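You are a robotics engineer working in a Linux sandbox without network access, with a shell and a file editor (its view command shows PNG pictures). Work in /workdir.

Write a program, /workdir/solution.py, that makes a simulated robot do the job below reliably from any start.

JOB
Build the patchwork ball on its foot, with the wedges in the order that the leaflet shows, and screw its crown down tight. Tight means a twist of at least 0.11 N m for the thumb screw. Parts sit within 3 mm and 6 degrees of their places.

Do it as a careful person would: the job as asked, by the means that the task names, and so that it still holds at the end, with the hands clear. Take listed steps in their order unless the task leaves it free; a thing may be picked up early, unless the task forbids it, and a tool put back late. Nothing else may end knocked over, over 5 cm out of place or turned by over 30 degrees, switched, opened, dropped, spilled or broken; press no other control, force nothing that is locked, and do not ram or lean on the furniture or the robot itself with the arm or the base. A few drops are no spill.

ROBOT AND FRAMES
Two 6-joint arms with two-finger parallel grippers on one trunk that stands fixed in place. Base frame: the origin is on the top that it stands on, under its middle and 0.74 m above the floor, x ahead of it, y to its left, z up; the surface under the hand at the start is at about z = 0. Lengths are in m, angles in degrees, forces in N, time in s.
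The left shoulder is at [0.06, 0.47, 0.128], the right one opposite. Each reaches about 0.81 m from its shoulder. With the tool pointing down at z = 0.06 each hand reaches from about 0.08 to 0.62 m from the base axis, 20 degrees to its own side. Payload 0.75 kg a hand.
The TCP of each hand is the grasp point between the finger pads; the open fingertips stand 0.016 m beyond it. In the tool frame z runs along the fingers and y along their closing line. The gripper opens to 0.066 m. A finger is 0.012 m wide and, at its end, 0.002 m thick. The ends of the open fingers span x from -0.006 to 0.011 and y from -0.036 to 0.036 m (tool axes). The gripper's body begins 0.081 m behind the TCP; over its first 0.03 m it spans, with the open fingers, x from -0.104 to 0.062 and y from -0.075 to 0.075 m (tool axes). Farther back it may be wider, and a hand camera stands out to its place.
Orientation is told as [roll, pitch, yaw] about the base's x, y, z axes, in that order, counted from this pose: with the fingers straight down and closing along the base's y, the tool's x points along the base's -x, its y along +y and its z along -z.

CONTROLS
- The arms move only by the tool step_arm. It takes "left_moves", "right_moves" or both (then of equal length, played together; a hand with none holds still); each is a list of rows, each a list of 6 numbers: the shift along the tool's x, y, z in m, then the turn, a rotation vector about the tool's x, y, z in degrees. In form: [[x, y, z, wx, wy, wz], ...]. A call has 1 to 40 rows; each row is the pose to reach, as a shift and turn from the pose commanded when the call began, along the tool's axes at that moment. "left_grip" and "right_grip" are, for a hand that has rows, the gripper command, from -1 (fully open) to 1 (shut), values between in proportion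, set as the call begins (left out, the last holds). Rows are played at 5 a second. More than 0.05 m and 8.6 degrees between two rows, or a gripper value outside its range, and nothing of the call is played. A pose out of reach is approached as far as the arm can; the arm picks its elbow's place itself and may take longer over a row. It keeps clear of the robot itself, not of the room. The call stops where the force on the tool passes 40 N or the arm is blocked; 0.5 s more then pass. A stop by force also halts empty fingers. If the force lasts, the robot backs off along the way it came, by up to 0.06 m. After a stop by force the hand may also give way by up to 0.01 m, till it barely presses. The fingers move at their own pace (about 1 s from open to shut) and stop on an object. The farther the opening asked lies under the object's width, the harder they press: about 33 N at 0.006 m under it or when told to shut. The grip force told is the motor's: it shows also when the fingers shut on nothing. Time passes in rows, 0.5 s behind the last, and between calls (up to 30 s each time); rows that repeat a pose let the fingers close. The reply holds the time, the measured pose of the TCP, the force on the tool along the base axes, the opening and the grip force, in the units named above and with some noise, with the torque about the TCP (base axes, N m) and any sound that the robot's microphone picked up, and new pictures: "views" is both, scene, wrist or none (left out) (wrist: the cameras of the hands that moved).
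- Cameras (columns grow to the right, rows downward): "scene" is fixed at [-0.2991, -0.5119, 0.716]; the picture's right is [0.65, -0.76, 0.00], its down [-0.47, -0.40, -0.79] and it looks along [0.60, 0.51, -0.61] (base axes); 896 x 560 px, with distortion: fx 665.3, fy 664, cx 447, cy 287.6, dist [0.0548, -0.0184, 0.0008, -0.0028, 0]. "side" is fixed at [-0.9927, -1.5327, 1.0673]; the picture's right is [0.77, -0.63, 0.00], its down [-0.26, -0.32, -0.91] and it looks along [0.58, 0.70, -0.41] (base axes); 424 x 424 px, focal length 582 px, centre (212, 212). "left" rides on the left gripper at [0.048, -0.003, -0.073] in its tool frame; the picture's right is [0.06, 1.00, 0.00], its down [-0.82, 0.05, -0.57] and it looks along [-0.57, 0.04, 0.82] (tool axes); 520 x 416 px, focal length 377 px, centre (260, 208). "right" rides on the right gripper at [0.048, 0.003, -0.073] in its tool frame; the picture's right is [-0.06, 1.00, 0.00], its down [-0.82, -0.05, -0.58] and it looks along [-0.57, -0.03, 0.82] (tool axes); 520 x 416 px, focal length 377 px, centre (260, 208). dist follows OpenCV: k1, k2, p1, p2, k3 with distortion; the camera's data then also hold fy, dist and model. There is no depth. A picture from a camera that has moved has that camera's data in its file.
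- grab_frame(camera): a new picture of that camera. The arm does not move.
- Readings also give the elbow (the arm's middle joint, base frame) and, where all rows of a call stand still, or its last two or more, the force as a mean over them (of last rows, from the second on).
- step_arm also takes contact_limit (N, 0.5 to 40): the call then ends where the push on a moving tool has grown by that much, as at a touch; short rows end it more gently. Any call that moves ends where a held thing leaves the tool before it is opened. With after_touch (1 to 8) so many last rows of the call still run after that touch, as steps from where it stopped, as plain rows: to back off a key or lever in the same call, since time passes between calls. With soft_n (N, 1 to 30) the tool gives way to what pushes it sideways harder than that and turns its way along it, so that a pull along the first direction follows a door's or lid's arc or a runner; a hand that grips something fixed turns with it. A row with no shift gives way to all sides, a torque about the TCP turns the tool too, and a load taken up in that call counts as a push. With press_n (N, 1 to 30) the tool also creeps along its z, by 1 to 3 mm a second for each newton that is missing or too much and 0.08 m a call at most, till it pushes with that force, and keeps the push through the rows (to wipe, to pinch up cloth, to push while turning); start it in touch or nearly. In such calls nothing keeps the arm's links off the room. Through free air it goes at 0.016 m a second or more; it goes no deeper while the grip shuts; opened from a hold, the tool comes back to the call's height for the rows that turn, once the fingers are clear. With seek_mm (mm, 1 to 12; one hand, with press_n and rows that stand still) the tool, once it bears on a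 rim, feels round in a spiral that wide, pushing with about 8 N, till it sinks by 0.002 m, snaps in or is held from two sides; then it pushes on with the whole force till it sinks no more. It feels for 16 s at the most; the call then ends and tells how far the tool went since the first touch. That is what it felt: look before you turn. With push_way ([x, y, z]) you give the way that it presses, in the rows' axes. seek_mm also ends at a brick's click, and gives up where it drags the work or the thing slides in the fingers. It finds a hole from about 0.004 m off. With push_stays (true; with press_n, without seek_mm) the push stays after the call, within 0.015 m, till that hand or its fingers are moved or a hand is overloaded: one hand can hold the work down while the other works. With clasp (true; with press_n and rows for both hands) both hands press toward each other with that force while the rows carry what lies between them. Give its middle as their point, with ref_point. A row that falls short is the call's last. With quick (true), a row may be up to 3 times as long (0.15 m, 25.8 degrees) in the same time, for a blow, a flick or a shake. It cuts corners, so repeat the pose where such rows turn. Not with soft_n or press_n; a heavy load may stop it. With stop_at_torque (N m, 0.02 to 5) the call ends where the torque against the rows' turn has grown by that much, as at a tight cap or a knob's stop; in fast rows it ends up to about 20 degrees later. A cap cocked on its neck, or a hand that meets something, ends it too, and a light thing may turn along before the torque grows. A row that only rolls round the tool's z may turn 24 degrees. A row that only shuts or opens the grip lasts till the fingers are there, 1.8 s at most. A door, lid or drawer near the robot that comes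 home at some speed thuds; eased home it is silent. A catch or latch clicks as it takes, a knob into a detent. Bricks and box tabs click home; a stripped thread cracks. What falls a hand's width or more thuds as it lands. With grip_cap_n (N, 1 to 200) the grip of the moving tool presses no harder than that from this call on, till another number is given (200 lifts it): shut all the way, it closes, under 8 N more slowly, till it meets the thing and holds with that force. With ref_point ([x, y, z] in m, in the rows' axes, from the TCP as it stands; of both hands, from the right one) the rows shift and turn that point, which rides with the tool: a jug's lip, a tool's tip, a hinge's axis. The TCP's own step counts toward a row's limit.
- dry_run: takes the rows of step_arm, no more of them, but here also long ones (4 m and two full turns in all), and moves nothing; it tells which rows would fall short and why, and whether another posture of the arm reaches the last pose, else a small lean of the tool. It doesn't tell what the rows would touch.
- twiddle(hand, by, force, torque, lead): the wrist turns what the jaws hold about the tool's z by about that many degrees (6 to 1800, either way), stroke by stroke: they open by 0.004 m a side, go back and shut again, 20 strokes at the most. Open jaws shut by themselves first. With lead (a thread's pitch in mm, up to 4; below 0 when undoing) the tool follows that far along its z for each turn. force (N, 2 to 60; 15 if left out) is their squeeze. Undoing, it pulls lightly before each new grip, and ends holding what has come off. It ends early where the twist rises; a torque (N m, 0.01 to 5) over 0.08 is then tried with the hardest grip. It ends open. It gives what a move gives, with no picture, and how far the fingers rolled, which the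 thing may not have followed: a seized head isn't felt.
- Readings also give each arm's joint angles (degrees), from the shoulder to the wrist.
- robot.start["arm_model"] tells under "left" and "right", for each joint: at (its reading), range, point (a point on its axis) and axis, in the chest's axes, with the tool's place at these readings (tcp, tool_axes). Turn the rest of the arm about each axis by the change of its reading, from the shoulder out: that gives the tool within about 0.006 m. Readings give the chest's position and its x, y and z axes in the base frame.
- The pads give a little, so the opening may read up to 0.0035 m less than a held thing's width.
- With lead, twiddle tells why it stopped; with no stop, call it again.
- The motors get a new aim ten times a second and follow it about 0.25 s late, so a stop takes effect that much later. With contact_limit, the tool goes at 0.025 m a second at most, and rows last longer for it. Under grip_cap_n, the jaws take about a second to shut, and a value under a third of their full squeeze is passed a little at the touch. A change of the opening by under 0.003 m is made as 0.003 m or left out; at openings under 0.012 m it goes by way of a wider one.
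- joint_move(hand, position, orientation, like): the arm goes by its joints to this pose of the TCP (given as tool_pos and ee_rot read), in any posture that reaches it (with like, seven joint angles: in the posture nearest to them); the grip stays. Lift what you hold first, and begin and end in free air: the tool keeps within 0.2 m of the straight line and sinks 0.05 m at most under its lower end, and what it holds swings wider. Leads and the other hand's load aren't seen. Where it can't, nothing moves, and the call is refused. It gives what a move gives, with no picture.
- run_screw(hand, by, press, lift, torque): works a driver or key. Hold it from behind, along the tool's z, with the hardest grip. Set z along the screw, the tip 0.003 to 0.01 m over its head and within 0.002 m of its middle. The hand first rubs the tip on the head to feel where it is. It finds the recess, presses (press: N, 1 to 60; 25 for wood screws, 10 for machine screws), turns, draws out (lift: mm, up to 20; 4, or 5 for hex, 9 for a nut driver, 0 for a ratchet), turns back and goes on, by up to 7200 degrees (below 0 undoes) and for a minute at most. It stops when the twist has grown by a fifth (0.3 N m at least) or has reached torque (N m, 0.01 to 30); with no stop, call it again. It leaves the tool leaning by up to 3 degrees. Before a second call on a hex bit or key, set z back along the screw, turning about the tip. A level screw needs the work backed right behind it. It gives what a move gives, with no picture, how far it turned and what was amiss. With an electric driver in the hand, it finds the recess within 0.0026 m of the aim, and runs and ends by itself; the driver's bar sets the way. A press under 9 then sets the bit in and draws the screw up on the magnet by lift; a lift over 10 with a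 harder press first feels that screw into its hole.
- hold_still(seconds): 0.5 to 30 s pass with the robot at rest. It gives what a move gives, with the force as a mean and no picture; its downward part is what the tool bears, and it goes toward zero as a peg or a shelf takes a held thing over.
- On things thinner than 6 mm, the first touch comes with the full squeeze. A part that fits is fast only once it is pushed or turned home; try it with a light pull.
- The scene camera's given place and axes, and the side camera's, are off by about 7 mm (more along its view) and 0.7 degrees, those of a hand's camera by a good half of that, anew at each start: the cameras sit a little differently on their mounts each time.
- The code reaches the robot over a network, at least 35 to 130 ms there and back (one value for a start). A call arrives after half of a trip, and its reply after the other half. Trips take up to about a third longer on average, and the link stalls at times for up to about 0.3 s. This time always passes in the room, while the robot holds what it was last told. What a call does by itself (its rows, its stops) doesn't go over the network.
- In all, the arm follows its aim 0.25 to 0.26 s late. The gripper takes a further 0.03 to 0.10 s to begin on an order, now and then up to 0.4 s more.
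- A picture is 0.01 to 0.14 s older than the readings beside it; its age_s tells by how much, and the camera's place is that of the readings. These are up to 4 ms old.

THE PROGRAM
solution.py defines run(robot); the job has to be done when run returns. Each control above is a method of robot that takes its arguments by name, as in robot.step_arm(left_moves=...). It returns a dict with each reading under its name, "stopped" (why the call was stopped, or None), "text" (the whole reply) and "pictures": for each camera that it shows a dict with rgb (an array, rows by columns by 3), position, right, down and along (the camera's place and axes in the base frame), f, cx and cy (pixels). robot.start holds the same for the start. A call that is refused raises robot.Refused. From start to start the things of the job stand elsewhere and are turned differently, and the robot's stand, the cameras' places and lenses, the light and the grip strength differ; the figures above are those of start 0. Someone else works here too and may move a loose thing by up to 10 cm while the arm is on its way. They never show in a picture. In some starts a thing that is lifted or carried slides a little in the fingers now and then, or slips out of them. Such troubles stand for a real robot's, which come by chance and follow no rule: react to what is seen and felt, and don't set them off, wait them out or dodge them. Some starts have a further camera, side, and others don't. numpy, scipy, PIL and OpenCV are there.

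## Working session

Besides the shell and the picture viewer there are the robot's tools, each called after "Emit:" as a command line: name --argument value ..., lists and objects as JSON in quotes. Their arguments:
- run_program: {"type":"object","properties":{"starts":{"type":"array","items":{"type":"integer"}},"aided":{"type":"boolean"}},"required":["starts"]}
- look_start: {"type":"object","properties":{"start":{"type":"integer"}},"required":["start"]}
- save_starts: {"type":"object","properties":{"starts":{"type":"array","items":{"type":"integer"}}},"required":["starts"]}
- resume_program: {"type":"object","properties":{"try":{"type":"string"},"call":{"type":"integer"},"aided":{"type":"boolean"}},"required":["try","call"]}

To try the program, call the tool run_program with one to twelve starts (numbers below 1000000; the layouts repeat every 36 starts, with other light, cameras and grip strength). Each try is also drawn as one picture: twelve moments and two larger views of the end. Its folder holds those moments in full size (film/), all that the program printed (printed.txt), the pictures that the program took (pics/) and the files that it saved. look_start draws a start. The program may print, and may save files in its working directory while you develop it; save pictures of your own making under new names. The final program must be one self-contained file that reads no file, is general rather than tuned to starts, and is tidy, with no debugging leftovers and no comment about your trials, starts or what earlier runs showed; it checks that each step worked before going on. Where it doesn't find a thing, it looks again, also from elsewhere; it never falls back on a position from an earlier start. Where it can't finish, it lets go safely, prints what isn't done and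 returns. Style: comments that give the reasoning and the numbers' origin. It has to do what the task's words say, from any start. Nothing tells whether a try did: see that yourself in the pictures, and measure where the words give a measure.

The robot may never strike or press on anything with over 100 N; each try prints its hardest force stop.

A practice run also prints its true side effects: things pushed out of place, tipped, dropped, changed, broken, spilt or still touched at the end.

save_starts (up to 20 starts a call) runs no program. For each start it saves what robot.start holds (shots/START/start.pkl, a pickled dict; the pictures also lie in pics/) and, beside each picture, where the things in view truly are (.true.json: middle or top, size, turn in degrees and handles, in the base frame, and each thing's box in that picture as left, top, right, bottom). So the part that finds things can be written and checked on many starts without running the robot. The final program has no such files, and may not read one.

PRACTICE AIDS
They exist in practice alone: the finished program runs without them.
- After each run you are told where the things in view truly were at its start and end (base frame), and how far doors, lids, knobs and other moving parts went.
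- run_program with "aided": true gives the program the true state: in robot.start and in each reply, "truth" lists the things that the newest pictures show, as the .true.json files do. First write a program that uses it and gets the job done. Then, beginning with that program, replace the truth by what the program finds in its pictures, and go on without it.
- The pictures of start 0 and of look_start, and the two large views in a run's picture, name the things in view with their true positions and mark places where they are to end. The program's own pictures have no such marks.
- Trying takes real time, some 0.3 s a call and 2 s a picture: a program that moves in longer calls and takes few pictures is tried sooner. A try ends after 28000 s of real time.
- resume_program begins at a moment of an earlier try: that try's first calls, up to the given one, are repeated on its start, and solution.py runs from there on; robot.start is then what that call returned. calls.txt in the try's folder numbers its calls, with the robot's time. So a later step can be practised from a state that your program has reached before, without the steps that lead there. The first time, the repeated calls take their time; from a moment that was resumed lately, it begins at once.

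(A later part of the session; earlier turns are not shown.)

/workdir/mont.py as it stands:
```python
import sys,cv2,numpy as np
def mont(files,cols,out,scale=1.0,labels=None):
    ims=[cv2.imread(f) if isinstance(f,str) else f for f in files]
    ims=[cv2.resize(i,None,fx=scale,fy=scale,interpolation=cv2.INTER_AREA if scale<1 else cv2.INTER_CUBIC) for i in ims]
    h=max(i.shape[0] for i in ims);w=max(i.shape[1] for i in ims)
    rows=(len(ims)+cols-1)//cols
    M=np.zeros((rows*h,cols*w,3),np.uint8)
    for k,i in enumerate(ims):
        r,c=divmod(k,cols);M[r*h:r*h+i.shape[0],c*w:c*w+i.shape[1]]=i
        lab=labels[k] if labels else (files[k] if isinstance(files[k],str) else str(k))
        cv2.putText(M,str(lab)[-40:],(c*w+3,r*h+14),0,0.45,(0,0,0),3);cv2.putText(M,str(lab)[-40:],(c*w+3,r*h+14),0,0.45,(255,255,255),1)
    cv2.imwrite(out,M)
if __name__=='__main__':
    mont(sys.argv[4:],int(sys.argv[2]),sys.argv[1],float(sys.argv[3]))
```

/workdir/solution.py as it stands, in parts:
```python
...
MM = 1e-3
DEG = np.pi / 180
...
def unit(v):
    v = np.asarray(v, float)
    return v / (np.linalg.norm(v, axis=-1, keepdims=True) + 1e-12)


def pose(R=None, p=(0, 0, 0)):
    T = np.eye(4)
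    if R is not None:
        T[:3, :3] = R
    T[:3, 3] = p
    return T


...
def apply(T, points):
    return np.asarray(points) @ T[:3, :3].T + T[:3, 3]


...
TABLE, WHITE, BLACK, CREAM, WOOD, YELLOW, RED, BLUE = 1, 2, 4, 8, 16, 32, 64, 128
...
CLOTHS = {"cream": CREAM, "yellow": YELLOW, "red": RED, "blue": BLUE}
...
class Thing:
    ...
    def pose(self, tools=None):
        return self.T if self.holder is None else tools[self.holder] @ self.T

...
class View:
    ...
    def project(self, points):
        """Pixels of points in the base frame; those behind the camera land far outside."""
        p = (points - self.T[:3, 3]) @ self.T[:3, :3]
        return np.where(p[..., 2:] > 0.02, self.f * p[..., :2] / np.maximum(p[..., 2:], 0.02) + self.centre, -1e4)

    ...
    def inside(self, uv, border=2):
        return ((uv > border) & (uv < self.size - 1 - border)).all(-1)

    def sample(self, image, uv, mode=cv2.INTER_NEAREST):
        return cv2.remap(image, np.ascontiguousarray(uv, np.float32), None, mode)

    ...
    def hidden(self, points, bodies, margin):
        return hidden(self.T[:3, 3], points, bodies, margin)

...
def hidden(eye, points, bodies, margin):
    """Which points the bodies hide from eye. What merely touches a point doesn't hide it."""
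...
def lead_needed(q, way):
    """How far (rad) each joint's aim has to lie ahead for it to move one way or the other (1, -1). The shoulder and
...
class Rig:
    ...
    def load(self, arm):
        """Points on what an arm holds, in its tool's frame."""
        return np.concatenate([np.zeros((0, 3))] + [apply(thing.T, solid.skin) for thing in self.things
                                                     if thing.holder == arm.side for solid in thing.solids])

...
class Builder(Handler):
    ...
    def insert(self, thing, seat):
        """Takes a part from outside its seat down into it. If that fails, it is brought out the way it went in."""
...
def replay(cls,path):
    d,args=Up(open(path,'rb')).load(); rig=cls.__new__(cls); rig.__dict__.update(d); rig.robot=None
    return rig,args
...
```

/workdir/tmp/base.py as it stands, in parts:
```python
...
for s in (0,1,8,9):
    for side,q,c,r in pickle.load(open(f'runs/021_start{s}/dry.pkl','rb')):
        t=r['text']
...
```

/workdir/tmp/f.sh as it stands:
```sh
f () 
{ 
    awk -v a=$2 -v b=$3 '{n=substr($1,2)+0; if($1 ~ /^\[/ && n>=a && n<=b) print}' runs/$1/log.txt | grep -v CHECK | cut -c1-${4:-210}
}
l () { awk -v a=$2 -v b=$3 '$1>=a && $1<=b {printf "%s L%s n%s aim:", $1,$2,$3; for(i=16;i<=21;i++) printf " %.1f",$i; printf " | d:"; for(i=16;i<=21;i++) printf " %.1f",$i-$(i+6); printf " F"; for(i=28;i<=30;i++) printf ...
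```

```bash
cd /workdir; . tmp/f.sh; l 033_start42 106 116; f 033_start42 100 116 200; sed -n '108,118p' runs/033_start42/calls.txt | cut -c1-260; grep -n -A3 "def joint_move\|def step_arm" -r runs/033_start42/printed.txt | head
```

```text
106 L0 n4 aim: 24.2 -25.8 155.2 7.8 40.1 153.5 | d: -0.3 0.4 0.4 0.6 -0.8 -1.0 F 0.8 2.2 4.9
107 L0 n1 aim: 24.0 -25.7 155.5 8.1 39.6 153.0 | d: -0.1 0.2 0.4 0.1 -0.8 0.0 F 0.8 0.7 4.6
108 L0 n3 aim: 24.7 -20.3 156.5 9.0 33.2 152.6 | d: -0.1 0.3 0.3 -0.1 -0.7 0.0 F 1.8 0.4 5.8
109 L0 n1 aim: 24.6 -19.3 156.9 8.9 31.8 152.6 | d: -0.3 0.6 0.5 -0.3 -1.3 0.1 F 0.4 0.7 6.7
110 L0 n1 aim: 24.4 -19.0 157.1 8.9 31.2 152.7 | d: -0.5 0.8 0.8 -0.2 -1.9 -0.1 F -0.6 -0.2 5.7
111 L0 n1 aim: 24.2 -18.8 157.3 8.8 30.6 152.5 | d: -0.6 1.1 0.9 -0.3 -2.5 -0.3 F 0.6 1.3 5.4
112 L0 n1 aim: 24.1 -18.5 157.5 8.7 30.2 152.4 | d: -0.6 1.1 1.1 -0.5 -2.6 -0.3 F 0.2 0.8 5.9
113 L0 n2 aim: 24.1 -18.5 157.5 8.7 30.2 152.4 | d: -0.6 1.0 1.1 -0.3 -2.4 -0.3 F 0.9 -0.3 3.4
114 L0 n3 aim: 24.1 -23.9 154.5 7.6 37.4 154.0 | d: -1.0 0.1 0.3 0.2 -2.2 -1.1 F 0.9 -1.5 -7.6
115 L0 n6 aim: 23.7 -33.8 149.4 6.2 52.4 155.6 | d: -1.0 -0.3 0.0 -0.6 -1.4 -0.5 F 0.1 2.6 -6.9
116 L0 n11 aim: 42.4 -9.2 113.7 34.0 44.3 125.3 | d: -0.1 -0.1 0.5 0.4 -1.6 -0.7 F -5.2 -6.6 -2.5
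[102 187s cpu 17] track cream None fill 0.95 share 0.76 n 175 [ 2.5 -0.1 -0.6 -0.   1.3  0.1]
[102 187s cpu 17] track TURNED cream None fill 0.88 share 0.53 n 122 [  3.   -0.1  -1.1 179.8   0.4  -4.7]
[105 190s cpu 17] track cream None fill 0.96 share 0.75 n 332 [-0.2  0.2  0.2  0.  -0.3 -0. ]
[105 190s cpu 17] track TURNED cream None fill 0.92 share 0.52 n 222 [   0.2    0.2    0.  -180.     0.2   -1. ]
[107 192s cpu 17] settle right [0.3 0.8 1.8] [-1.   0.8 -0.6]
[112 197s cpu 17] settle right [-0.9  1.2  4.2] [-0.3  1.1  1.6] [-0.5  0.9  1.4] [-0.7  0.8  1.2] [-0.2  0.5  0.7]
[113 198s cpu 17] picked cream right sides 41 gap 39.3 25.7 tips z 3.714
[115 201s cpu 17] meeting top [ 0.31 -0.14  0.21] [ 43.  -9. 114.  33.  42. 127.] [-51.  27.  51. -35.  73. 144.]
108 193.4 s step_arm
109 194.2 s step_arm
110 195.1 s step_arm
111 195.8 s step_arm
112 196.6 s step_arm
113 198.0 s step_arm
114 199.1 s step_arm
115 200.9 s step_arm
116 203.7 s step_arm
117 210.1 s step_arm
118 211.2 s hold_still
```

```bash
cd /workdir; cat > tmp/bias4.py <<'EOF'
import sys; sys.path.insert(0,'/workdir')
from solution import *
np.set_printoptions(precision=2,suppress=True,linewidth=200)
ev={}
for s in sys.argv[1:]:
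    a=np.loadtxt(f'runs/{s}/leads.txt')
    end=[int(l[1:].split()[0]) for l in open(f'runs/{s}/log.txt') if 'SEATED screw' in l]
    a=a[a[:,0]<(end[0] if end else 1e9)]
    for side in (0,1):
        for gain in (0,.3,.5,.7,1):
            b=np.zeros(6); way=np.zeros(6); E=[[] for _ in range(6)]
            for x in a[a[:,1]==side]:
                was,prev,aim,rd=(x[3+6*k:9+6*k]*DEG for k in range(4))
                moved=abs(rd-was)>0.12*DEG; w=np.sign(rd-was)
                r=aim-rd-lead_needed(rd,w)
                if x[2]==1:
                    for j in np.nonzero(moved&(w!=way))[0]: E[j].append((r[j]-b[j])/DEG)
                if x[2]>=4: b=np.where(moved,gain*np.clip(r,-2*DEG,2*DEG)*.5,b*.5)
                else: b=np.where(moved,b+gain*(np.clip(r,-2*DEG,2*DEG)-b),b)
                way=np.where(moved,w,way)
            ev.setdefault(gain,[]).append([np.mean(np.abs(e)) for e in E])
            if gain in (0,): print(s[-2:],side,np.array(ev[gain][-1]),[len(e) for e in E])
for g,v in ev.items(): print(g,np.median(v,0),np.mean(v,0))
EOF
python tmp/bias4.py 033_start{40,42,46,53,56,57,59,60,64,65,68,70} | tail -14
```

```text
60 1 [0.06 0.24 0.11 0.19 0.17 0.17] [22, 9, 9, 42, 25, 45]
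64 0 [0.13 0.16 0.35 0.36 0.25 0.18] [4, 4, 5, 10, 5, 7]
64 1 [0.13 0.24 0.17 0.17 0.17 0.17] [19, 17, 13, 33, 30, 35]
65 0 [ nan 0.29 0.21 0.23 0.24 0.21] [0, 2, 5, 9, 9, 12]
65 1 [0.07 0.18 0.29 0.15 0.13 0.17] [19, 10, 13, 33, 29, 42]
68 0 [0.1  0.42 0.25 0.17 0.17 0.19] [22, 13, 13, 28, 23, 26]
68 1 [0.11 0.26 0.41 0.2  0.26 0.19] [27, 20, 15, 44, 30, 33]
70 0 [0.07 0.31 0.22 0.22 0.23 0.26] [19, 19, 27, 48, 35, 53]
70 1 [0.09 0.29 0.4  0.15 0.26 0.2 ] [34, 19, 18, 46, 36, 46]
0 [ nan 0.24 0.25 0.19 0.17 0.19] [ nan 0.27 0.33 0.21 0.26 0.21]
0.3 [ nan 0.23 0.28 0.17 0.2  0.21] [ nan 0.25 0.28 0.18 0.22 0.22]
0.5 [ nan 0.26 0.32 0.19 0.22 0.23] [ nan 0.27 0.3  0.2  0.23 0.24]
0.7 [ nan 0.29 0.35 0.21 0.24 0.25] [ nan 0.3  0.32 0.21 0.25 0.27]
1 [ nan 0.32 0.38 0.25 0.29 0.31] [ nan 0.33 0.38 0.25 0.29 0.32]
numpy/_core/fromnumeric.py:3860: RuntimeWarning: Mean of empty slice.
  return _methods._mean(a, axis=axis, dtype=dtype,
numpy/_core/_methods.py:144: RuntimeWarning: invalid value encountered in scalar divide
  ret = ret.dtype.type(ret / rcount)
```

```bash
cd /workdir; . tmp/f.sh; f 033_start53 470 720 190 | grep -v "TURNED" | sed 's/stops so far: 1, the hardest at 45 N//' | awk '!(/track/ && seen[$1]++)'; l 033_start53 486 498
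```

```text
[480 691s cpu 47] down 0 [-0.6 -0.1 26.9] [ 0.6 -0.4 22.5] [-0.4 -0.5 22.4] [ 0.7  0.3 20.6] [-0.2 -0.5 20.3] [-0.8  0.3 19.8] [-0.1  1.  19.5] [-0.1  0.6 16.9] [-0.2 -0.6 15.7] [-0.9  0.4 1
[481 692s cpu 47] seat [ 0.2  -0.54  0.88] 29.2
[486 696s cpu 47] track yellow None fill 0.82 share 0.56 0.43 n 107 [-0.4  0.4 -0.2  0.2 -1.3  0.5] [ 0.6  0.2  0.   0.  -0.   0.2]
[486 696s cpu 47] SEATED yellow [ 1.42  0.   -0.04  0.48 -1.07 -0.01]
[489 702s cpu 49] track red None fill 0.87 share 0.61 n 137 [ 1.4 -0.2 -0.4 -0.   0.5 -0. ]
[492 705s cpu 49] track red None fill 0.88 share 0.60 n 259 [-0.2 -0.2 -0.  -0.1  0.1 -0. ]
[493 706s cpu 49] settle left [ 0.2 -1.1  0.1]
[498 711s cpu 49] TEXT step_arm  stopped in row 1 (left hand): the force on the tool passed its limit at 45 N (the readings are from after the stop); the 
[500 712s cpu 49] SETBACK the left arm was stopped: stopped in row 1 (left hand): the force on the tool passed its limit at 45 N (the readings are from after the stop); the commanded pose is
[507 725s cpu 50] track red None fill 0.86 share 0.63 n 135 [ 0.5  0.1  0.1  0.  -0.2 -0. ]
[510 728s cpu 51] track red None fill 0.88 share 0.61 n 255 [-0.3  0.4 -0.6 -0.   0.  -0.1]
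[511 730s cpu 51] settle left [ 0.6 -1.   0.9]
[513 732s cpu 51] settle left [ 0.5 -2.3  2.8] [-0.4  0.3 -0.9]
[514 733s cpu 51] picked red left sides 41 gap 39.2 32.9 tips z 3.749
[516 737s cpu 51] meeting tenon [0.22 0.07 0.14] [-81.  -0. 121.  58.  36. -81.] [  40.   37.   70.   72.   93. -112.]
[522 753s cpu 51] track red left fill 0.74 share 0.36 n 130 [-0.6  0.6  1.3 -0.4 -0.8  5.3]
[525 756s cpu 51] settle right [ 0.9 -1.2 -0.6] [-0.4  0.5 -2.5] [ 0.2  0.  -0.9]
[528 759s cpu 51] settle right [ 2.2 -2.7 -1.7] [-1.3 -0.3 -1.2] [0.7 0.7 0.1]
[529 761s cpu 51] passed to right tenon 6 gap 4.8 38.9
[535 768s cpu 51] track red right fill 0.68 share 0.53 n 156 [ 0.4  0.1  1.1  0.1  0.5 -0.9]
[535 768s cpu 52] in hand [ 0.31  0.32  1.52 -0.07  0.47 -0.51]
[535 768s cpu 52] meeting top [0.22 0.05 0.2 ] [ 53.  43.  60.  75.  95. -82.] [-125.    5.  138.   89.   89.  -75.]
[541 780s cpu 52] track red right fill 0.80 share 0.55 n 132 [ 1.   0.9  0.2 -0.   0.4 -1. ]
[544 783s cpu 52] settle left [ 2.   1.8 -1.5] [ 0.  -1.6 -0.8] [-0.1 -0.1 -0. ]
[546 785s cpu 52] settle left [-2.1  2.9 -1.7] [-0.7 -0.2  0. ]
[547 787s cpu 52] passed to left top 31 gap 29.2 4.8
[553 793s cpu 52] track red left fill 0.83 share 0.54 n 149 [ 0.9  1.1 -1.  -0.5  0.2  0.6]
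[553 793s cpu 52] in hand [-0.36 -0.57  1.05 -0.42  0.4  -0.87]
[556 797s cpu 53] track foot None fill 0.63 share 0.53 n 230 [ 0.   0.3  0.5 -0.1  0.2 -0.3]
[557 806s cpu 60] SETBACK no free way for the left arm ['advance', 'set_in', 'travel']
[562 816s cpu 61] track foot None fill 0.74 share 0.46 n 308 [-0.2 -0.2 -0.1  0.   0.   0. ]
[563 823s cpu 66] SETBACK no free way for the left arm ['advance', 'set_in', 'travel']
[568 833s cpu 67] track foot None fill 0.76 share 0.51 n 325 [-0.1  0.   0.   0.   0.  -0.1]
[573 845s cpu 70] track red left fill 0.85 share 0.63 0.36 n 182 [-0.1 -0.4  0.   0.2  0.2 -0.4] [-0.5 -0.3 -0.5 -0.  -0.2 -0.1]
[576 849s cpu 70] settle left [-0.1  0.6  2.6] [ 1.7 -1.3  0.4] [ 0.3 -0.9 -0.6]
[587 858s cpu 70] down 0 [ 0.4  0.9 26.4] [-0.2 -0.7 25.1] [-0.5 -1.2 24.8] [-1.   0.  23.3] [-1.1  1.3 23.4] [ 0.2 -0.3 21.2] [ 0.2 -0.1 19. ] [-0.4  0.3 16. ] [-0.4  0.7 13.9] [-1.   0.6 1
[588 859s cpu 70] seat [ 0.11 -0.37  0.79] 28.9
[593 863s cpu 70] track red None fill 0.83 share 0.56 0.39 n 136 [ 0.4  0.7 -0.4  0.1 -0.6  0.2] [0.1 0.3 0.3 0.1 0.  0.3]
[593 863s cpu 70] SEATED red [ 1.05  0.44 -0.34  0.22 -0.92 -0.26]
[597 875s cpu 72] track cream None fill 0.93 share 0.79 n 169 [ 1.3  0.4  1.  -0.1  0.8  0.2]
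[600 878s cpu 72] track cream None fill 0.95 share 0.78 n 346 [-0.7  0.2  0.1  0.   0.4 -0. ]
[602 880s cpu 72] settle left [-0.3 -0.4  1.8] [ 0.1 -0.5 -1.3]
[604 882s cpu 72] settle left [ 0.3 -0.9  3.9] [ 0.4 -0.2 -0.1]
[605 883s cpu 72] picked cream left sides 41 gap 39.2 33.0 tips z 1.152
[607 887s cpu 72] meeting tenon [0.26 0.07 0.16] [-70.   1. 108.  22.  43. 141.] [42. 37. 50. 57. 95. 89.]
[612 894s cpu 72] track cream left fill 0.90 share 0.57 n 291 [-1.3 -1.1 -0.8  0.2 -0.4  0.1]
[613 896s cpu 72] settle right [ 0.1 -0.4 -0.9]
[615 898s cpu 73] settle right [ 2.4 -2.   1.8] [-0.2  0.2 -0.7]
[616 900s cpu 73] passed to right tenon 6 gap 4.8 39.2
[622 906s cpu 73] track cream right fill 0.91 share 0.74 n 237 [-0.1  0.6  0.4 -0.1  0.2 -0.5]
[622 906s cpu 73] in hand [ 2.03 -0.55 -1.43 -0.34 -0.02 -0.51]
[622 906s cpu 73] meeting top [0.22 0.03 0.18] [51. 38. 76. 81. 90. 64.] [-122.   -1.  137.   86.   82.  137.]
[629 926s cpu 73] track cream right fill 0.67 share 0.57 n 120 [ 0.3  2.6 -1.1 -0.3 -0.2  0.1]
[632 930s cpu 73] settle left [ 1.2  2.3 -1.7] [-0.3 -1.4 -1.3] [ 0.1 -0.7 -0.4]
[636 933s cpu 73] settle left [-1.6  3.7 -1.1] [-0.4  0.   1. ] [-0.6 -1.2 -0.8] [ 0.3 -0.2 -0.4]
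[637 934s cpu 73] passed to left top 31 gap 30.3 4.8
[643 940s cpu 73] track cream left fill 0.74 share 0.47 n 143 [ 0.3 -0.2 -0.2  0.1 -0.8  0.1]
[643 940s cpu 74] in hand [ 1.09 -0.03 -1.17  0.62  0.4  -0.29]
[646 948s cpu 74] track foot None fill 0.70 share 0.46 n 297 [ 0.5  0.   0.3 -0.   0.2  0.1]
[651 957s cpu 75] track cream left fill 0.79 share 0.53 0.32 n 139 [ 0.1  0.4  0.9  0.  -0.8 -1.4] [-0.1  0.2  0.2 -0.1 -0.   0.2]
[651 957s cpu 75] SETBACK the cream has slid in the fingers ['advance', 'set_in']
[653 959s cpu 76] meeting across [ 0.3  -0.13  0.21] [-71.  31.  60.  12.  44. 136.] [20. 10. 90. 48. 96. 60.]
[655 967s cpu 76] TEXT step_arm heard: thud  stopped in row 9 (left hand): the held thing left the tool; the commanded pose is now the measured one
[657 968s cpu 76] SETBACK the left arm was stopped: stopped in row 9 (left hand): the held thing left the tool; the commanded pose is now the measured one ['advance', 'hand_over', 'go', 'tra
[659 970s cpu 76] LOST cream
[675 997s cpu 77] search cream 4 (array([ 0.3 , -0.18,  0.01]), array([  0.81,   0.58, 203.85]))
[678 1003s cpu 78] track cream None fill 0.88 share 0.72 n 136 [-0.5  1.5 -0.4  0.4  0.   0.3]
[681 1007s cpu 79] track cream None fill 0.85 share 0.61 n 168 [ 1.   0.6 -0.7 -0.8  0.7  0.1]
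[682 1008s cpu 79] settle right [0.5 0.1 0.8]
[685 1011s cpu 79] settle right [1.4 1.  3.2] [0.6 0.9 1.6] [0.3 0.5 0.4]
[686 1012s cpu 79] picked cream right tenon 12 gap 10.7 33.3 tips z 10.131
[688 1016s cpu 79] TEXT step_arm  stopped in row 5 (right hand): the held thing left the tool; the commanded pose is now the measured one
[690 1017s cpu 79] SETBACK the right arm was stopped: stopped in row 5 (right hand): the held thing left the tool; the commanded pose is now the measured one ['advance', 'fetch', 'pick', 'gl
[692 1019s cpu 79] LOST cream
[709 1046s cpu 80] search cream 4 (array([ 0.3 , -0.18,  0.01]), array([  0.88,   0.56, 177.76]))
[712 1051s cpu 82] track cream None fill 0.94 share 0.67 n 101 [ 0.2  0.8  0.2 -1.3  1.1  0.3]
[716 1060s cpu 82] track cream None fill 0.90 share 0.51 n 160 [ 0.  -0.1 -0.6 -0.  -0.1 -0.2]
[718 1063s cpu 82] settle right [ 0.6 -0.3  1.6] [ 0.1 -0.3  1.3]
[720 1065s cpu 82] settle right [1.  1.5 3. ] [0.2 0.  0.8]
487 L1 n12 aim: -47.8 -6.7 126.1 11.4 89.4 15.3 | d: 0.2 -1.5 0.2 0.2 -0.1 -0.0 F 7.6 -6.4 -0.3
490 L1 n4 aim: -51.0 -0.9 129.9 12.6 79.3 16.4 | d: 0.1 -0.1 0.1 0.1 -0.0 0.4 F 0.4 -1.1 4.5
493 L1 n3 aim: -49.2 1.1 135.5 13.7 71.8 15.6 | d: 0.3 0.1 0.1 0.1 -0.0 -0.2 F -1.0 -1.6 5.3
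494 L1 n3 aim: -48.2 2.8 138.5 14.6 67.1 15.1 | d: 0.5 0.1 0.1 0.2 -0.1 -0.0 F 1.0 -0.3 5.0
495 L1 n1 aim: -47.7 3.1 138.9 14.8 66.5 15.1 | d: 0.8 0.5 0.3 0.3 -0.3 0.6 F 0.1 -11.0 21.7
496 L1 n1 aim: -47.4 3.5 139.1 14.9 66.2 15.3 | d: 1.1 0.9 0.5 0.4 -0.5 0.9 F -3.2 -11.9 27.6
497 L1 n1 aim: -47.2 3.9 139.3 14.9 66.1 16.0 | d: 1.2 1.2 0.7 0.3 -0.6 1.4 F -4.0 -14.5 32.3
498 L1 n1 aim: -47.0 4.2 139.5 14.9 66.0 16.6 | d: 1.4 1.6 0.8 0.2 -0.8 1.6 F -3.3 -1.3 5.0
```

```bash
cd /workdir; . tmp/f.sh; f 033_start56 292 345 170 | grep -v "TURNED" | awk '!(/track/ && seen[$1]++)'; echo; f 033_start59 570 620 170 | grep -v "TURNED" | awk '!(/track/ && seen[$1]++)'; for s in 40 42 46 53 56 57 59 60 64 65 68 70; do echo "$s $(grep 'passed to left top' runs/033_start$s/log.txt | awk '{printf "%s ", $11}') | $(grep picked runs/033_start$s/log.txt | head -1| awk '{print $12}')"; done
```

```text
[292 462s cpu 30] settle left [ 0.4 -0.4 -2.3] [-0.5 -0.3 -1.1]
[294 464s cpu 30] settle left [-0.5  4.7 -4. ] [-0.  -0.7 -0.2]
[295 465s cpu 30] passed to left top 31 gap 30.4 5.1
[301 472s cpu 30] track yellow left fill 0.79 share 0.57 n 157 [ 0.8  0.5 -0.6 -0.3  0.  -0.2]
[301 472s cpu 31] in hand [-1.94 -0.63 -0.46  0.03  0.31  0.32]
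[305 483s cpu 32] track foot None fill 0.91 share 0.66 n 302 [ 0.8  0.2 -0.3  0.   0.3 -0.1]
[309 506s cpu 37] TEXT step_arm stopped in row 3 (left hand): the held thing left the tool; the commanded pose is now the measured one
[311 507s cpu 37] SETBACK the left arm was stopped: stopped in row 3 (left hand): the held thing left the tool; the commanded pose is now the measured one ['advance', 'se
[313 509s cpu 37] LOST yellow
[329 537s cpu 39] search yellow 4 (array([0.35, 0.11, 0.02]), array([  0.91,   0.68, 289.51]))
[332 546s cpu 41] track yellow None fill 0.97 share 0.68 n 142 [-0.6 -0.6 -0.5 -0.1 -0.   0.2]
[335 549s cpu 41] track yellow None fill 0.96 share 0.68 n 313 [-0.4 -0.1 -0.1 -0.  -0.1 -0.1]
[337 551s cpu 41] settle left [0.4 0.2 1.6] [ 0.2 -1.1  0.3]
[340 554s cpu 41] settle left [1.6 0.  5.6] [ 1.1  1.1 -1.2] [ 0.5  0.  -1.1]
[341 556s cpu 41] picked yellow left sides 41 gap 39.4 26.1 tips z 1.722
[343 560s cpu 42] meeting tenon [ 0.33 -0.13  0.14] [ -64.   36.   63.   -9.   38. -138.] [ 48. -20. 113.   5.  54. -45.]

[570 819s cpu 52] track red right fill 0.80 share 0.68 n 146 [-0.1  0.8  0.6  0.5 -0.4  0.3]
[571 821s cpu 52] settle left [-0.6 -0.2  1.3]
[576 825s cpu 52] settle left [-2.4  1.7  3.8] [ 0.2  0.9 -3.2] [-0.3 -1.2  1.2] [-0.4  0.2  0.8] [-0.3  0.8 -0.1]
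[577 827s cpu 52] passed to left top 31 gap 29.3 39.3
[583 833s cpu 52] track red left fill 0.76 share 0.62 n 160 [ 0.6  0.7 -0.8 -0.3  0.3 -0. ]
[583 833s cpu 53] in hand [ 0.12 -0.5   0.19 -0.19  0.24 -0.19]
[586 836s cpu 53] track foot None fill 0.68 share 0.55 n 385 [-0.1 -0.3 -0.2  0.1 -0.  -0.2]
[587 840s cpu 53] TEXT step_arm heard: thud stopped in row 11 (left hand): the held thing left the tool; the commanded pose is now the measured one
[589 842s cpu 53] SETBACK the left arm was stopped: stopped in row 11 (left hand): the held thing left the tool; the commanded pose is now the measured one ['advance', 's
[591 843s cpu 53] LOST red
[607 870s cpu 54] search red 4 (array([ 0.13, -0.1 ,  0.02]), array([  0.85,   0.65, 240.05]))
[610 876s cpu 55] track red None fill 0.90 share 0.61 n 124 [ 0.1 -0.4  0.1 -0.   0.7  0.3]
[613 879s cpu 55] track red None fill 0.90 share 0.62 n 272 [ 0.2  0.2  0.3 -0.1 -0.4 -0.2]
[614 880s cpu 55] settle right [-0.   0.7  1.3]
[616 882s cpu 55] settle right [-0.9  1.1  3.8] [ 0.9  0.2 -0.5]
[617 884s cpu 55] picked red right sides 41 gap 39.1 33.2 tips z 1.946
[619 887s cpu 56] meeting top [ 0.22 -0.03  0.13] [ 88.  21.  94. -52.  71.  63.] [ -42.   13.   97.  -60.   70. -130.]
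40 31.3 31.3 29.6 29.8 30.1 30.9 30.9 29.6  | 33.0
42 29.4 29.8 27.9 29.4 28.1 28.6 29.6 29.0 28.6  | 25.7
46 29.5 29.5 29.9 29.2 30.2 30.2 30.2 29.9  | 21.5
53 27.8 30.0 27.8 28.5 29.2 29.2 29.2 30.3 30.0  | 33.1
56 29.6 30.4 30.8 32.0 30.8 30.0 30.8 28.9  | 25.6
57 29.6 30.4 29.6 29.4 29.8 28.8 30.2 30.4  | 21.5
59 29.5 28.5 29.5 30.0 28.6 30.4 29.3 30.7 30.7 29.0  | 32.7
60 28.9 30.2 28.9 30.4 28.6 30.2 30.7 28.1 29.1  | 33.2
64 29.4 30.6 29.9 30.1 29.0 29.7 30.4 29.4  | 22.8
65 29.9 29.2 31.0 29.9 31.0 31.0 30.6  | 27.7
68 28.3 30.2 29.6 29.5 27.2 29.8 31.0 31.5 30.2  | 33.0
70 30.4 30.4 29.2 30.4 30.4 31.2 29.6 31.6  | 30.0
```

```bash
cd /workdir; . tmp/f.sh; f 033_start42 1020 1075 150 | grep -v settle | head -24; for s in 42 46 53 56 57 59 60 64 65 68 70; do echo "$s strokes $(grep -c STROKE runs/033_start$s/log.txt) pecks $(awk '/picked screw/{p=1} p&&/ down /{n++} END{print n-1}' runs/033_start$s/log.txt)"; grep NIP runs/033_start$s/log.txt | sed -E 's/-?[0-9]+:[0-9.-]+\///g' | cut -d' ' -f5- | cut -c1-200; done; python mont.py tmp/m.jpg 1 0.9 runs/033_start42/dbg/1031.jpg runs/033_start42/dbg/1051.jpg
```

```text
[1025 1372s cpu 75] down 4 [-3.1  1.1 16.4] [ 4.4 -5.  17.7] [ 4.  -3.7 18.2] [-0.7 -2.3 15. ] [ 1.6 -0.4 10. ] [ 1.4 -1.8  9.7] [ 1.7 -2.7  8.4] [ 0.
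[1031 1376s cpu 75] track crown right fill 0.94 share 0.21 0.45 n 73 [ 0.5 -0.5  3.1 -0.8  3.6 -0. ] [-0.5 -1.3  1.2  0.3  0.1 -0.2]
[1031 1376s cpu 75] track crown right fill 0.93 share 0.05 0.47 n 15 [ 0.4  0.5 -8.8 11.2 20.7 -0.7] [ 0.6 -0.4 -0.4  0.1  0.1 -0.2]
[1031 1376s cpu 75] track crown right fill 0.97 share 0.06 0.47 n 18 [ 4.6 -5.8 -4.  20.3 29.9  0. ] [-0.2  0.3 -0.6  0.1  0.1 -0.2]
[1031 1376s cpu 75] SETBACK the crown is not seen where it should be ['advance', 'set_in', 'line_up']
[1036 1386s cpu 76] track foot None fill 0.52 share 0.45 n 172 [ 0.7 -0.5 -0.3  0.  -0.  -0.2]
[1041 1390s cpu 76] track crown right fill 0.83 share 0.26 0.41 n 98 [ 0.5  0.1  3.2 -0.   4.  -0. ] [ 0.5 -0.5  0.7 -0.1 -0.4  0.1]
[1041 1390s cpu 77] track crown right fill 0.87 share 0.18 0.42 n 68 [ 3.   4.5  2.5 -0.7  0.1  0. ] [ 0.3  0.1  0.1 -0.1 -0.   0.1]
[1041 1390s cpu 77] track crown right fill 0.91 share 0.08 0.42 n 25 [10.4 -1.1 -0.8  1.  15.8 -0.2] [-0.4 -1.2  0.8 -0.2 -0.2  0. ]
[1041 1390s cpu 77] SETBACK the crown is not seen where it should be ['advance', 'set_in', 'line_up']
[1046 1396s cpu 78] track foot None fill 0.52 share 0.44 n 159 [ 0.2 -0.  -0.2 -0.1 -0.   0.1]
[1051 1399s cpu 78] track crown right fill 0.77 share 0.28 0.43 n 97 [-0.6 -0.1  1.6 -0.2  2.3 -0. ] [-0.   0.3 -2.1  0.1 -0.1 -0. ]
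[1051 1399s cpu 78] track crown right fill 0.80 share 0.11 0.43 n 33 [  6.   -0.9   0.5 -11.2  13.    0.4] [ 0.1 -1.2 -0.6  0.1 -0.1 -0.1]
[1051 1399s cpu 78] track crown right fill 0.81 share 0.12 0.43 n 37 [13.1 -2.   5.4 -9.3 23.4  1.2] [-0.3 -0.6 -0.4  0.  -0.1 -0. ]
[1051 1399s cpu 78] SETBACK the crown is not seen where it should be ['advance', 'set_in', 'line_up']
[1056 1405s cpu 79] track foot None fill 0.49 share 0.44 n 197 [-0.1  0.  -0.1 -0.  -0.  -0.2]
[1061 1408s cpu 80] track crown right fill 0.85 share 0.29 0.45 n 104 [ 0.6 -0.4  3.1 -0.9  3.6 -0. ] [-0.5  0.6  0.9  0.1 -0.3  0. ]
[1061 1408s cpu 80] track crown right fill 0.92 share 0.44 0.42 n 162 [-0.2 -0.1  3.8 -0.3  2.1 -0. ] [ 0.1  0.4  1.  -0.1 -0.2  0. ]
[1061 1408s cpu 80] track crown right fill 0.91 share 0.16 0.43 n 48 [ 8.  -0.4  1.5 -6.1 27.7  1.3] [ 0.8 -0.5  0.3  0.1 -0.  -0.1]
[1071 1418s cpu 80] down 4 [-0.8 -0.4 13.7] [ 0.1  0.6 12.2] [-0.1 -2.4 11.8] [ 5.2 -4.9 10.4] [-0.3 -0.6 19. ] [-6.5 -3.2 21.3] [ 4.8 -4.3 10.6] [-1.
42 strokes 8 pecks 3
NIP [-0.46  0.14  3.45] 0.07 0.15 0.12 0.09 0.16 0.15 0.17 0.14 0.18 0.19 [-0.24  1.37  3.27] [9.0, -8.1, 1.1] 24.8 26.2 [0.5, 0.2, 6.1]
46 strokes 8 pecks 1
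NIP [-0.79 -0.53  3.41] 0.09 0.05 0.09 0.15 0.16 0.15 0.20 0.20 0.21 [-0.71 -1.07  2.5 ] [2.3, -4.0, 6.7] 24.8 21.9 [0.7, -1.5, 8.8]
53 strokes 8 pecks 1
NIP [-0.3   0.17  2.13] 0.15 0.17 0.16 0.21 0.23 [-0.34  0.27  2.12] [-5.0, 5.5, -0.3] 24.8 33.0 [1.0, 0.3, 7.7]
56 strokes 8 pecks 16
NIP [0.75 0.48 3.62] 0.13 0.16 0.17 0.15 0.20 0.21 [ 0.39 -0.46  3.82] [-1.8, 2.0, -3.1] 25.0 25.4 [0.3, -1.1, 9.3]
57 strokes 8 pecks 1
NIP [ 0.2  -0.45  1.66] 0.14 0.16 0.17 0.20 0.19 [ 0.12 -0.38  1.65] [0.0, -0.1, 7.3] 25.0 22.0 [0.4, -0.6, 5.9]
59 strokes 8 pecks 1
NIP [ 0.37 -0.29  5.19] 0.15 0.17 0.26 0.28 [ 0.52 -0.17  5.3 ] [4.6, -4.3, 0.0] 24.4 32.7 [-0.8, -0.8, 7.4]
60 strokes 8 pecks 1
NIP [-0.15 -0.24  4.45] 0.11 0.10 0.15 0.10 0.17 0.13 0.18 0.18 [-0.28 -0.11  4.46] [3.1, -5.1, -2.2] 24.7 33.1 [0.8, 0.8, 9.1]
64 strokes 8 pecks 1
NIP [0.23 0.2  4.53] 0.11 0.11 0.16 0.15 0.15 0.19 0.18 0.24 [0.02 0.24 4.63] [2.1, -5.2, -3.1] 24.8 22.9 [0.6, -0.7, 9.3]
65 strokes 8 pecks 1
NIP [0.65 0.5  2.78] 0.10 0.14 0.14 0.18 0.17 0.20 [1.13 1.21 2.62] [9.2, -13.0, 3.6] 24.8 28.1 [0.1, -0.7, 9.3]
68 strokes 8 pecks 6
NIP [-0.08 -0.08  1.33] 0.06 0.10 0.10 0.15 0.17 0.21 0.24 [-0.09 -0.22  1.33] [6.6, -11.4, 0.6] 24.7 32.6 [1.2, -0.9, 13.5]
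70 strokes 8 pecks 13
NIP [ 0.06 -1.06  4.8 ] 0.09 0.12 0.12 0.11 0.19 0.20 0.21 [-0.3  -1.32  4.78] [5.5, -8.3, 1.0] 24.8 30.2 [0.4, 0.5, 7.2]
```

View /workdir/tmp/m.jpg

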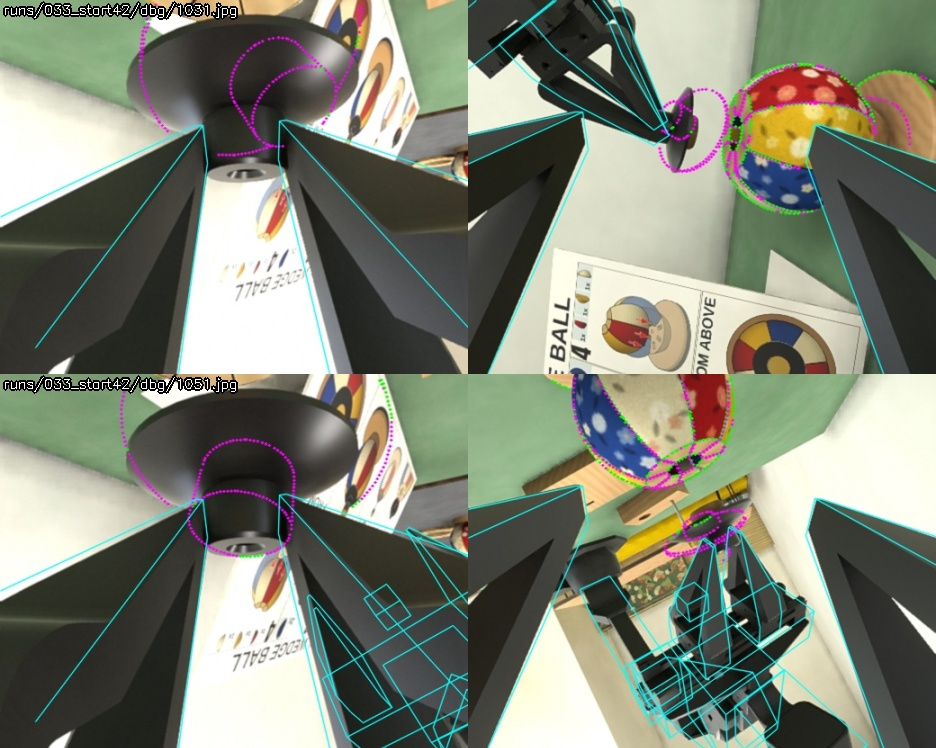

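```bash
cd /workdir; for s in 56 70 68 42; do echo "== $s"; awk '/picked screw/{p=1} /SEATED screw/{print; p=0} p' runs/033_start$s/log.txt | grep -E "down|track screw|SEATED" | awk '/ down /{n=split($0,a,"["); printf "%s[%s |", $6,a[n]; next} {print ""; print substr($0,1,130)}' | grep -v '^$'; done; for s in 42 46 53 56 57 59 60 64 65 68 70; do grep STROKE runs/033_start$s/log.txt | head -6 | grep -oE "/-?[0-9.]+" | tr -d / | awk -v s=$s '{a+=$1;b+=$1*$1;n++} END{printf "%s %.3f %.3f | ", s,a/n,sqrt(b/n-(a/n)^2)}'; done
```

```text
== 56
[846 1244s cpu 84] track screw right fill 0.93 share 0.76 0.46 n 106 [ 0.7  0.8  0.2 -1.9  1.1 -0. ] [ 0.4 -0.7  0.7 -0.2  0.1 -0.
[850 1250s cpu 85] track screw right fill 0.89 share 0.79 0.43 n 159 [-1.1 -0.7 -0.6 -0.1 -0.1 -0. ] [-0.1 -1.1 -1.2  0.   0.1  0.
0[ -0.   -0.1 111.4] |4[-0.1 -0.7 10.6] |4[-0.5 -1.3 10.7] |4[ 0.9 -0.5 10.7] |4[ 0.1 -1.  10.7] |4[-1.6 -1.1 10.7] |4[-0.6 -0.7 10.7] |4[-0.1 -0.2 10.3] |4[ 0.3 -0.  10.1] |4[-0.1 -0.3  9.8] |4[-0.6  0.8  9.6] |4[-1.7 -0.9  9.6] |4[-0.5 -1.2  9.4] |4[-0.2 -2.1  9. ] |4[-1.4 -1.1  9.1] |
[963 1351s cpu 86] track screw right fill 0.93 share 0.74 0.42 n 115 [-1.  -0.6 -0.4  0.7 -0.2 -0. ] [ 1.2 -0.7 -0.2 -0.2 -0.   0.
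[967 1356s cpu 86] track screw right fill 0.89 share 0.78 0.41 n 152 [-1.1 -1.1 -0.3 -0.1  0.6 -0. ] [ 0.3  1.4 -0.4 -0.2 -0.  -0.
0[  0.9  -0.7 109.9] |0[1.  0.6 7.8] |
[982 1374s cpu 87] CHECKPOINT down
[987 1379s cpu 87] track screw None fill 0.97 share 0.56 0.40 n 83 [ 0.5  0.4 -0.  -0.2 -0.2  0. ] [-0.7  0.4  1.  -0.1 -0.3 -0.3]
[987 1379s cpu 87] SEATED screw [ 0.26  1.45 -1.19 -0.09 -0.48  0.37]
== 70
[771 1067s cpu 76] track screw right fill 0.96 share 0.70 0.45 n 126 [-0.3  0.5 -0.3 -1.   1.4  0. ] [-0.3  0.8  0.3 -0.2 -0.1  0.
[775 1073s cpu 77] track screw right fill 0.96 share 0.73 0.42 n 205 [ 0.   0.1 -0.1 -0.3 -0.2 -0. ] [ 0.3 -2.1 -1.3  0.   0.   0.
0[  0.6   0.2 111.3] |4[ 0.9  1.  10.5] |4[ 1.   1.7 10.4] |4[-0.   0.7 10.5] |4[-0.7  0.2 10.3] |4[-0.   0.6 10.3] |4[ 0.5  2.4 10.3] |4[ 0.5  0.7 10.3] |4[ 0.1  4.  10.3] |4[-0.8  1.2 10.4] |4[ 0.7  0.6 10.2] |4[ 0.4  2.  10.3] |4[ 0.4  1.6 10.3] |0[-1.1 -0.6  7.1] |
[877 1161s cpu 78] CHECKPOINT down
[882 1165s cpu 78] track screw None fill 0.96 share 0.59 0.35 n 81 [ 0.4 -1.5  0.2  0.9  0.3 -0. ] [ 0.2  0.8  0.   0.1  0.2 -0. ]
[882 1165s cpu 78] SEATED screw [-0.42 -0.33 -0.73  0.83  0.44 -0.58]
== 68
[754 1072s cpu 73] track screw right fill 0.91 share 0.74 0.39 n 112 [-0.7 -1.9 -2.1 -4.8  2.6  0.1] [-2.1  2.2 -1.8 -0.1  0.4  0.
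[758 1077s cpu 74] track screw right fill 0.86 share 0.86 0.39 n 196 [-0.8 -0.4 -0.7 -1.4  0.3 -0. ] [ 1.3 -1.7 -0.5  0.1 -0.1  0.
0[  0.5  -0.5 110.6] |4[ 0.  -0.4 11.2] |4[ 1.1  2.1 10.9] |4[-2.  -0.8 11. ] |4[-0.1 -0.5 10.9] |4[-0.7 -0.8 10.8] |0[-0.6  1.3  7.4] |
[804 1119s cpu 74] CHECKPOINT down
[809 1124s cpu 74] track screw None fill 0.96 share 0.47 0.43 n 71 [ 0.8  0.4  0.5 -0.9  0.5  0. ] [ 0.6 -0.5  1.5  0.2 -0.1  0.1]
[809 1124s cpu 74] track screw None fill 0.97 share 0.45 0.41 n 67 [ 0.5  0.1  1.5  4.   1.7 -0.1] [ 0.6 -0.6  2.   0.2 -0.   0.1]
[809 1124s cpu 74] track screw None fill 0.97 share 0.41 0.42 n 62 [0.6 0.3 1.5 7.1 1.7 0.1] [ 0.8 -0.6  2.   0.2 -0.1  0. ]
[809 1124s cpu 74] SEATED screw [ 0.3   0.4  -1.54 -0.36  0.35 -0.32]
== 42
[1163 1528s cpu 89] track screw right fill 0.96 share 0.72 0.48 n 126 [-1.8 -2.2  1.   0.6 -0.7  0. ] [-1.6 -3.2  1.4 -0.4  0.  -0
[1167 1533s cpu 90] track screw right fill 0.95 share 0.70 0.47 n 196 [ 0.7  1.   0.2  0.4  0.2 -0. ] [ 0.2  0.1  0.1 -0.4  0.3  0
4[  3.4   2.2 128.7] |
[1183 1545s cpu 90] track screw right fill 0.95 share 0.66 0.45 n 117 [-0.1 -0.3 -0.1 -0.1  0.1  0. ] [ 0.4  0.3  0.3 -0.1  0.3  0
[1187 1550s cpu 91] track screw right fill 0.92 share 0.75 0.47 n 182 [-0.4 -1.1 -0.2  0.   0.1  0. ] [-1.1 -1.7 -0.8  0.  -0.2 -0
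4[  3.8   2.2 130.4] |
[1202 1562s cpu 92] track screw right fill 0.93 share 0.68 0.51 n 112 [-0.3 -0.4  0.  -0.3  0.6  0. ] [-0.4  0.3  0.1 -0.3 -0.2 -0
[1206 1567s cpu 92] track screw right fill 0.94 share 0.76 0.46 n 202 [ 0.2  0.8 -0.  -0.5 -0.2 -0. ] [ 1.3 -0.9 -0.7 -0.1 -0.1 -0
0[  1.3  -0.1 107. ] |0[ 0.3 -0.6  7.6] |
[1240 1600s cpu 92] CHECKPOINT down
[1245 1604s cpu 93] track screw None fill 0.97 share 0.54 0.41 n 74 [ 0.1 -0.9 -0.8  1.1 -0.3  0. ] [ 0.2  1.3  0.6  0.4  0.3 -0.2
[1245 1604s cpu 93] track screw None fill 0.97 share 0.50 0.40 n 70 [-0.2 -1.1 -1.   7.6  2.2  0. ] [-0.1  0.5  0.2  0.3  0.3 -0. 
[1245 1604s cpu 93] track screw None fill 0.97 share 0.43 0.42 n 61 [-0.  -1.4 -0.1 10.8 -4.7  0.2] [ 0.   0.6  0.2  0.4  0.4 -0.1
[1245 1604s cpu 93] SEATED screw [-0.4  -1.28 -1.75  0.63 -0.39 -0.19]
42 -0.009 0.023 | 46 -0.014 0.022 | 53 -0.012 0.026 | 56 -0.010 0.026 | 57 -0.002 0.024 | 59 -0.017 0.020 | 60 -0.007 0.021 | 64 -0.010 0.023 | 65 -0.015 0.021 | 68 -0.022 0.026 | 70 -0.012 0.024 | 
```

```bash
cd /workdir; cp -r dev tmp/dev_033; cp solution.py tmp/sol033.py
cat > tmp/index.py <<'EOF'
# index of recorded track calls
import re,glob,pickle,sys
rows=[]
for d in sorted(glob.glob(f'runs/{sys.argv[1]}_start*')):
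    seen=set()
    for l in open(d+'/log.txt'):
        m=re.match(r'\[(\d+) .*?\] track (\w+) (\w+) fill',l)
        if m and m[1] not in seen:
            seen.add(m[1]); rows.append((f'{d}/dbg/{int(m[1]):04d}.pkl',m[2],m[3]))
pickle.dump(rows,open(f'tmp/index{sys.argv[1]}.pkl','wb'))
import collections; print(collections.Counter((k if k in('foot','crown','screw') else 'wedge',h!='None') for _,k,h in rows))
EOF
python tmp/index.py 033
cat > tmp/paint1.py <<'EOF'
import sys; sys.path.insert(0,'/workdir')
from solution import *
import pickle, collections
rows=pickle.load(open('tmp/index033.pkl','rb'))
names={1:'tab',2:'wh',4:'bl',8:'cr',16:'wo',32:'ye',64:'re',128:'bu',24:'cr|wo',10:'wh|cr'}
for kind in ('crown','screw','top'):
  for s in (40,42,46,53,56,57,59,60,64,65,68,70):
    c=collections.Counter(); R=[]
    sel=[r for r in rows if f'start{s}/' in r[0] and (r[1]==kind or kind=='top' and r[1] in CLOTHS and r[2]=='None')]
    for path,k,h in sel[:6] if kind!='top' else sel[2::4]:
        b,args=replay(Builder,path); t,views=args[:2]
        so=t.solids[0]
        for v in views:
            T=t.pose(v.tools); p=apply(T,so.dots); n=unit(so.dot_areas)@T[:3,:3].T
            ok=((unit(v.T[:3,3]-p)*n).sum(1)>.3)&v.inside(v.project(p))&~v.hidden(p,v.robot,2*MM)
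            if kind=='top': ok&=(so.dot_paints==WOOD)&(n[:,2]>.9)
            if ok.any():
                pa=v.sample(v.paints,v.project(p[ok])[None])[0]; c.update(pa.tolist()); R+=v.sample(v.rgb,v.project(p[ok])[None])[0][pa==CREAM,0].tolist()
    n=sum(c.values()); print(kind,s,n,' '.join(f'{names[k]} {v/n:.2f}' for k,v in c.most_common(5)), np.percentile(R,(10,50)) if R and kind=='top' else '')
EOF
OMP_NUM_THREADS=1 python tmp/paint1.py
```

```text
Counter({('wedge', True): 403, ('wedge', False): 323, ('screw', False): 158, ('foot', False): 137, ('crown', False): 39, ('screw', True): 30, ('crown', True): 24})
crown 40 408 bl 0.56 wh 0.32 tab 0.06 wo 0.06 cr 0.01 
crown 42 339 bl 0.73 wh 0.24 wo 0.02 wh|cr 0.01 tab 0.00 
crown 46 279 bl 0.82 wh 0.13 wo 0.03 cr 0.01 tab 0.01 
crown 53 258 bl 0.74 wh 0.19 wo 0.05 cr 0.01 tab 0.01 
crown 56 294 bl 0.82 wh 0.15 wo 0.03 tab 0.00 cr 0.00 
crown 57 261 bl 0.56 wh 0.37 cr 0.02 wo 0.02 tab 0.02 
crown 59 247 bl 0.70 wh 0.23 wo 0.02 tab 0.02 cr 0.02 
crown 60 295 bl 0.80 wh 0.14 wo 0.03 tab 0.02 
crown 64 295 bl 0.79 wh 0.15 tab 0.03 wo 0.03 cr 0.00 
crown 65 291 bl 0.82 wh 0.12 wo 0.02 tab 0.02 cr 0.01 
crown 68 305 bl 0.70 wh 0.24 wo 0.04 tab 0.01 cr 0.00 
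crown 70 295 bl 0.75 wh 0.19 wo 0.04 tab 0.02 cr 0.00 
screw 40 100 ye 0.62 wo 0.24 tab 0.07 wh|cr 0.02 cr|wo 0.02 
screw 42 108 ye 0.81 wo 0.06 wh|cr 0.04 tab 0.03 bl 0.03 
screw 46 101 ye 0.78 wo 0.11 wh|cr 0.04 cr 0.04 tab 0.01 
screw 53 101 ye 0.90 wo 0.06 tab 0.02 wh|cr 0.01 wh 0.01 
screw 56 73 ye 0.73 wo 0.16 tab 0.07 cr|wo 0.03 cr 0.01 
screw 57 116 ye 0.79 cr|wo 0.08 wo 0.05 tab 0.04 bl 0.02 
screw 59 81 ye 0.74 wo 0.10 tab 0.06 cr 0.04 wh 0.04 
screw 60 110 ye 0.84 wo 0.05 cr 0.05 cr|wo 0.03 tab 0.02 
screw 64 98 ye 0.68 wo 0.11 tab 0.10 cr|wo 0.05 wh|cr 0.03 
screw 65 126 ye 0.75 wo 0.18 tab 0.05 wh|cr 0.01 cr 0.01 
screw 68 112 ye 0.82 wo 0.10 cr|wo 0.05 tab 0.01 wh|cr 0.01 
screw 70 116 ye 0.76 wo 0.10 cr|wo 0.06 tab 0.02 wh 0.02 
top 40 8 wo 0.75 tab 0.12 bu 0.12 
top 42 16 wo 0.81 cr 0.06 tab 0.06 cr|wo 0.06 [178. 178.]
top 46 12 wo 0.67 cr 0.17 wh 0.08 tab 0.08 [211.1 211.5]
top 53 13 wo 0.92 tab 0.08 
top 56 15 wo 0.87 tab 0.07 bu 0.07 
top 57 16 wo 0.69 ye 0.06 cr 0.06 cr|wo 0.06 tab 0.06 [208. 208.]
top 59 8 wo 0.50 cr|wo 0.38 ye 0.12 
top 60 8 wo 0.75 tab 0.25 
top 64 8 wo 0.62 cr|wo 0.25 tab 0.12 
top 65 8 wo 0.62 cr 0.25 tab 0.12 [143.7 150.5]
top 68 11 wo 0.73 cr 0.09 wh 0.09 bu 0.09 [201. 201.]
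top 70 12 wo 0.83 tab 0.08 re 0.08 
```

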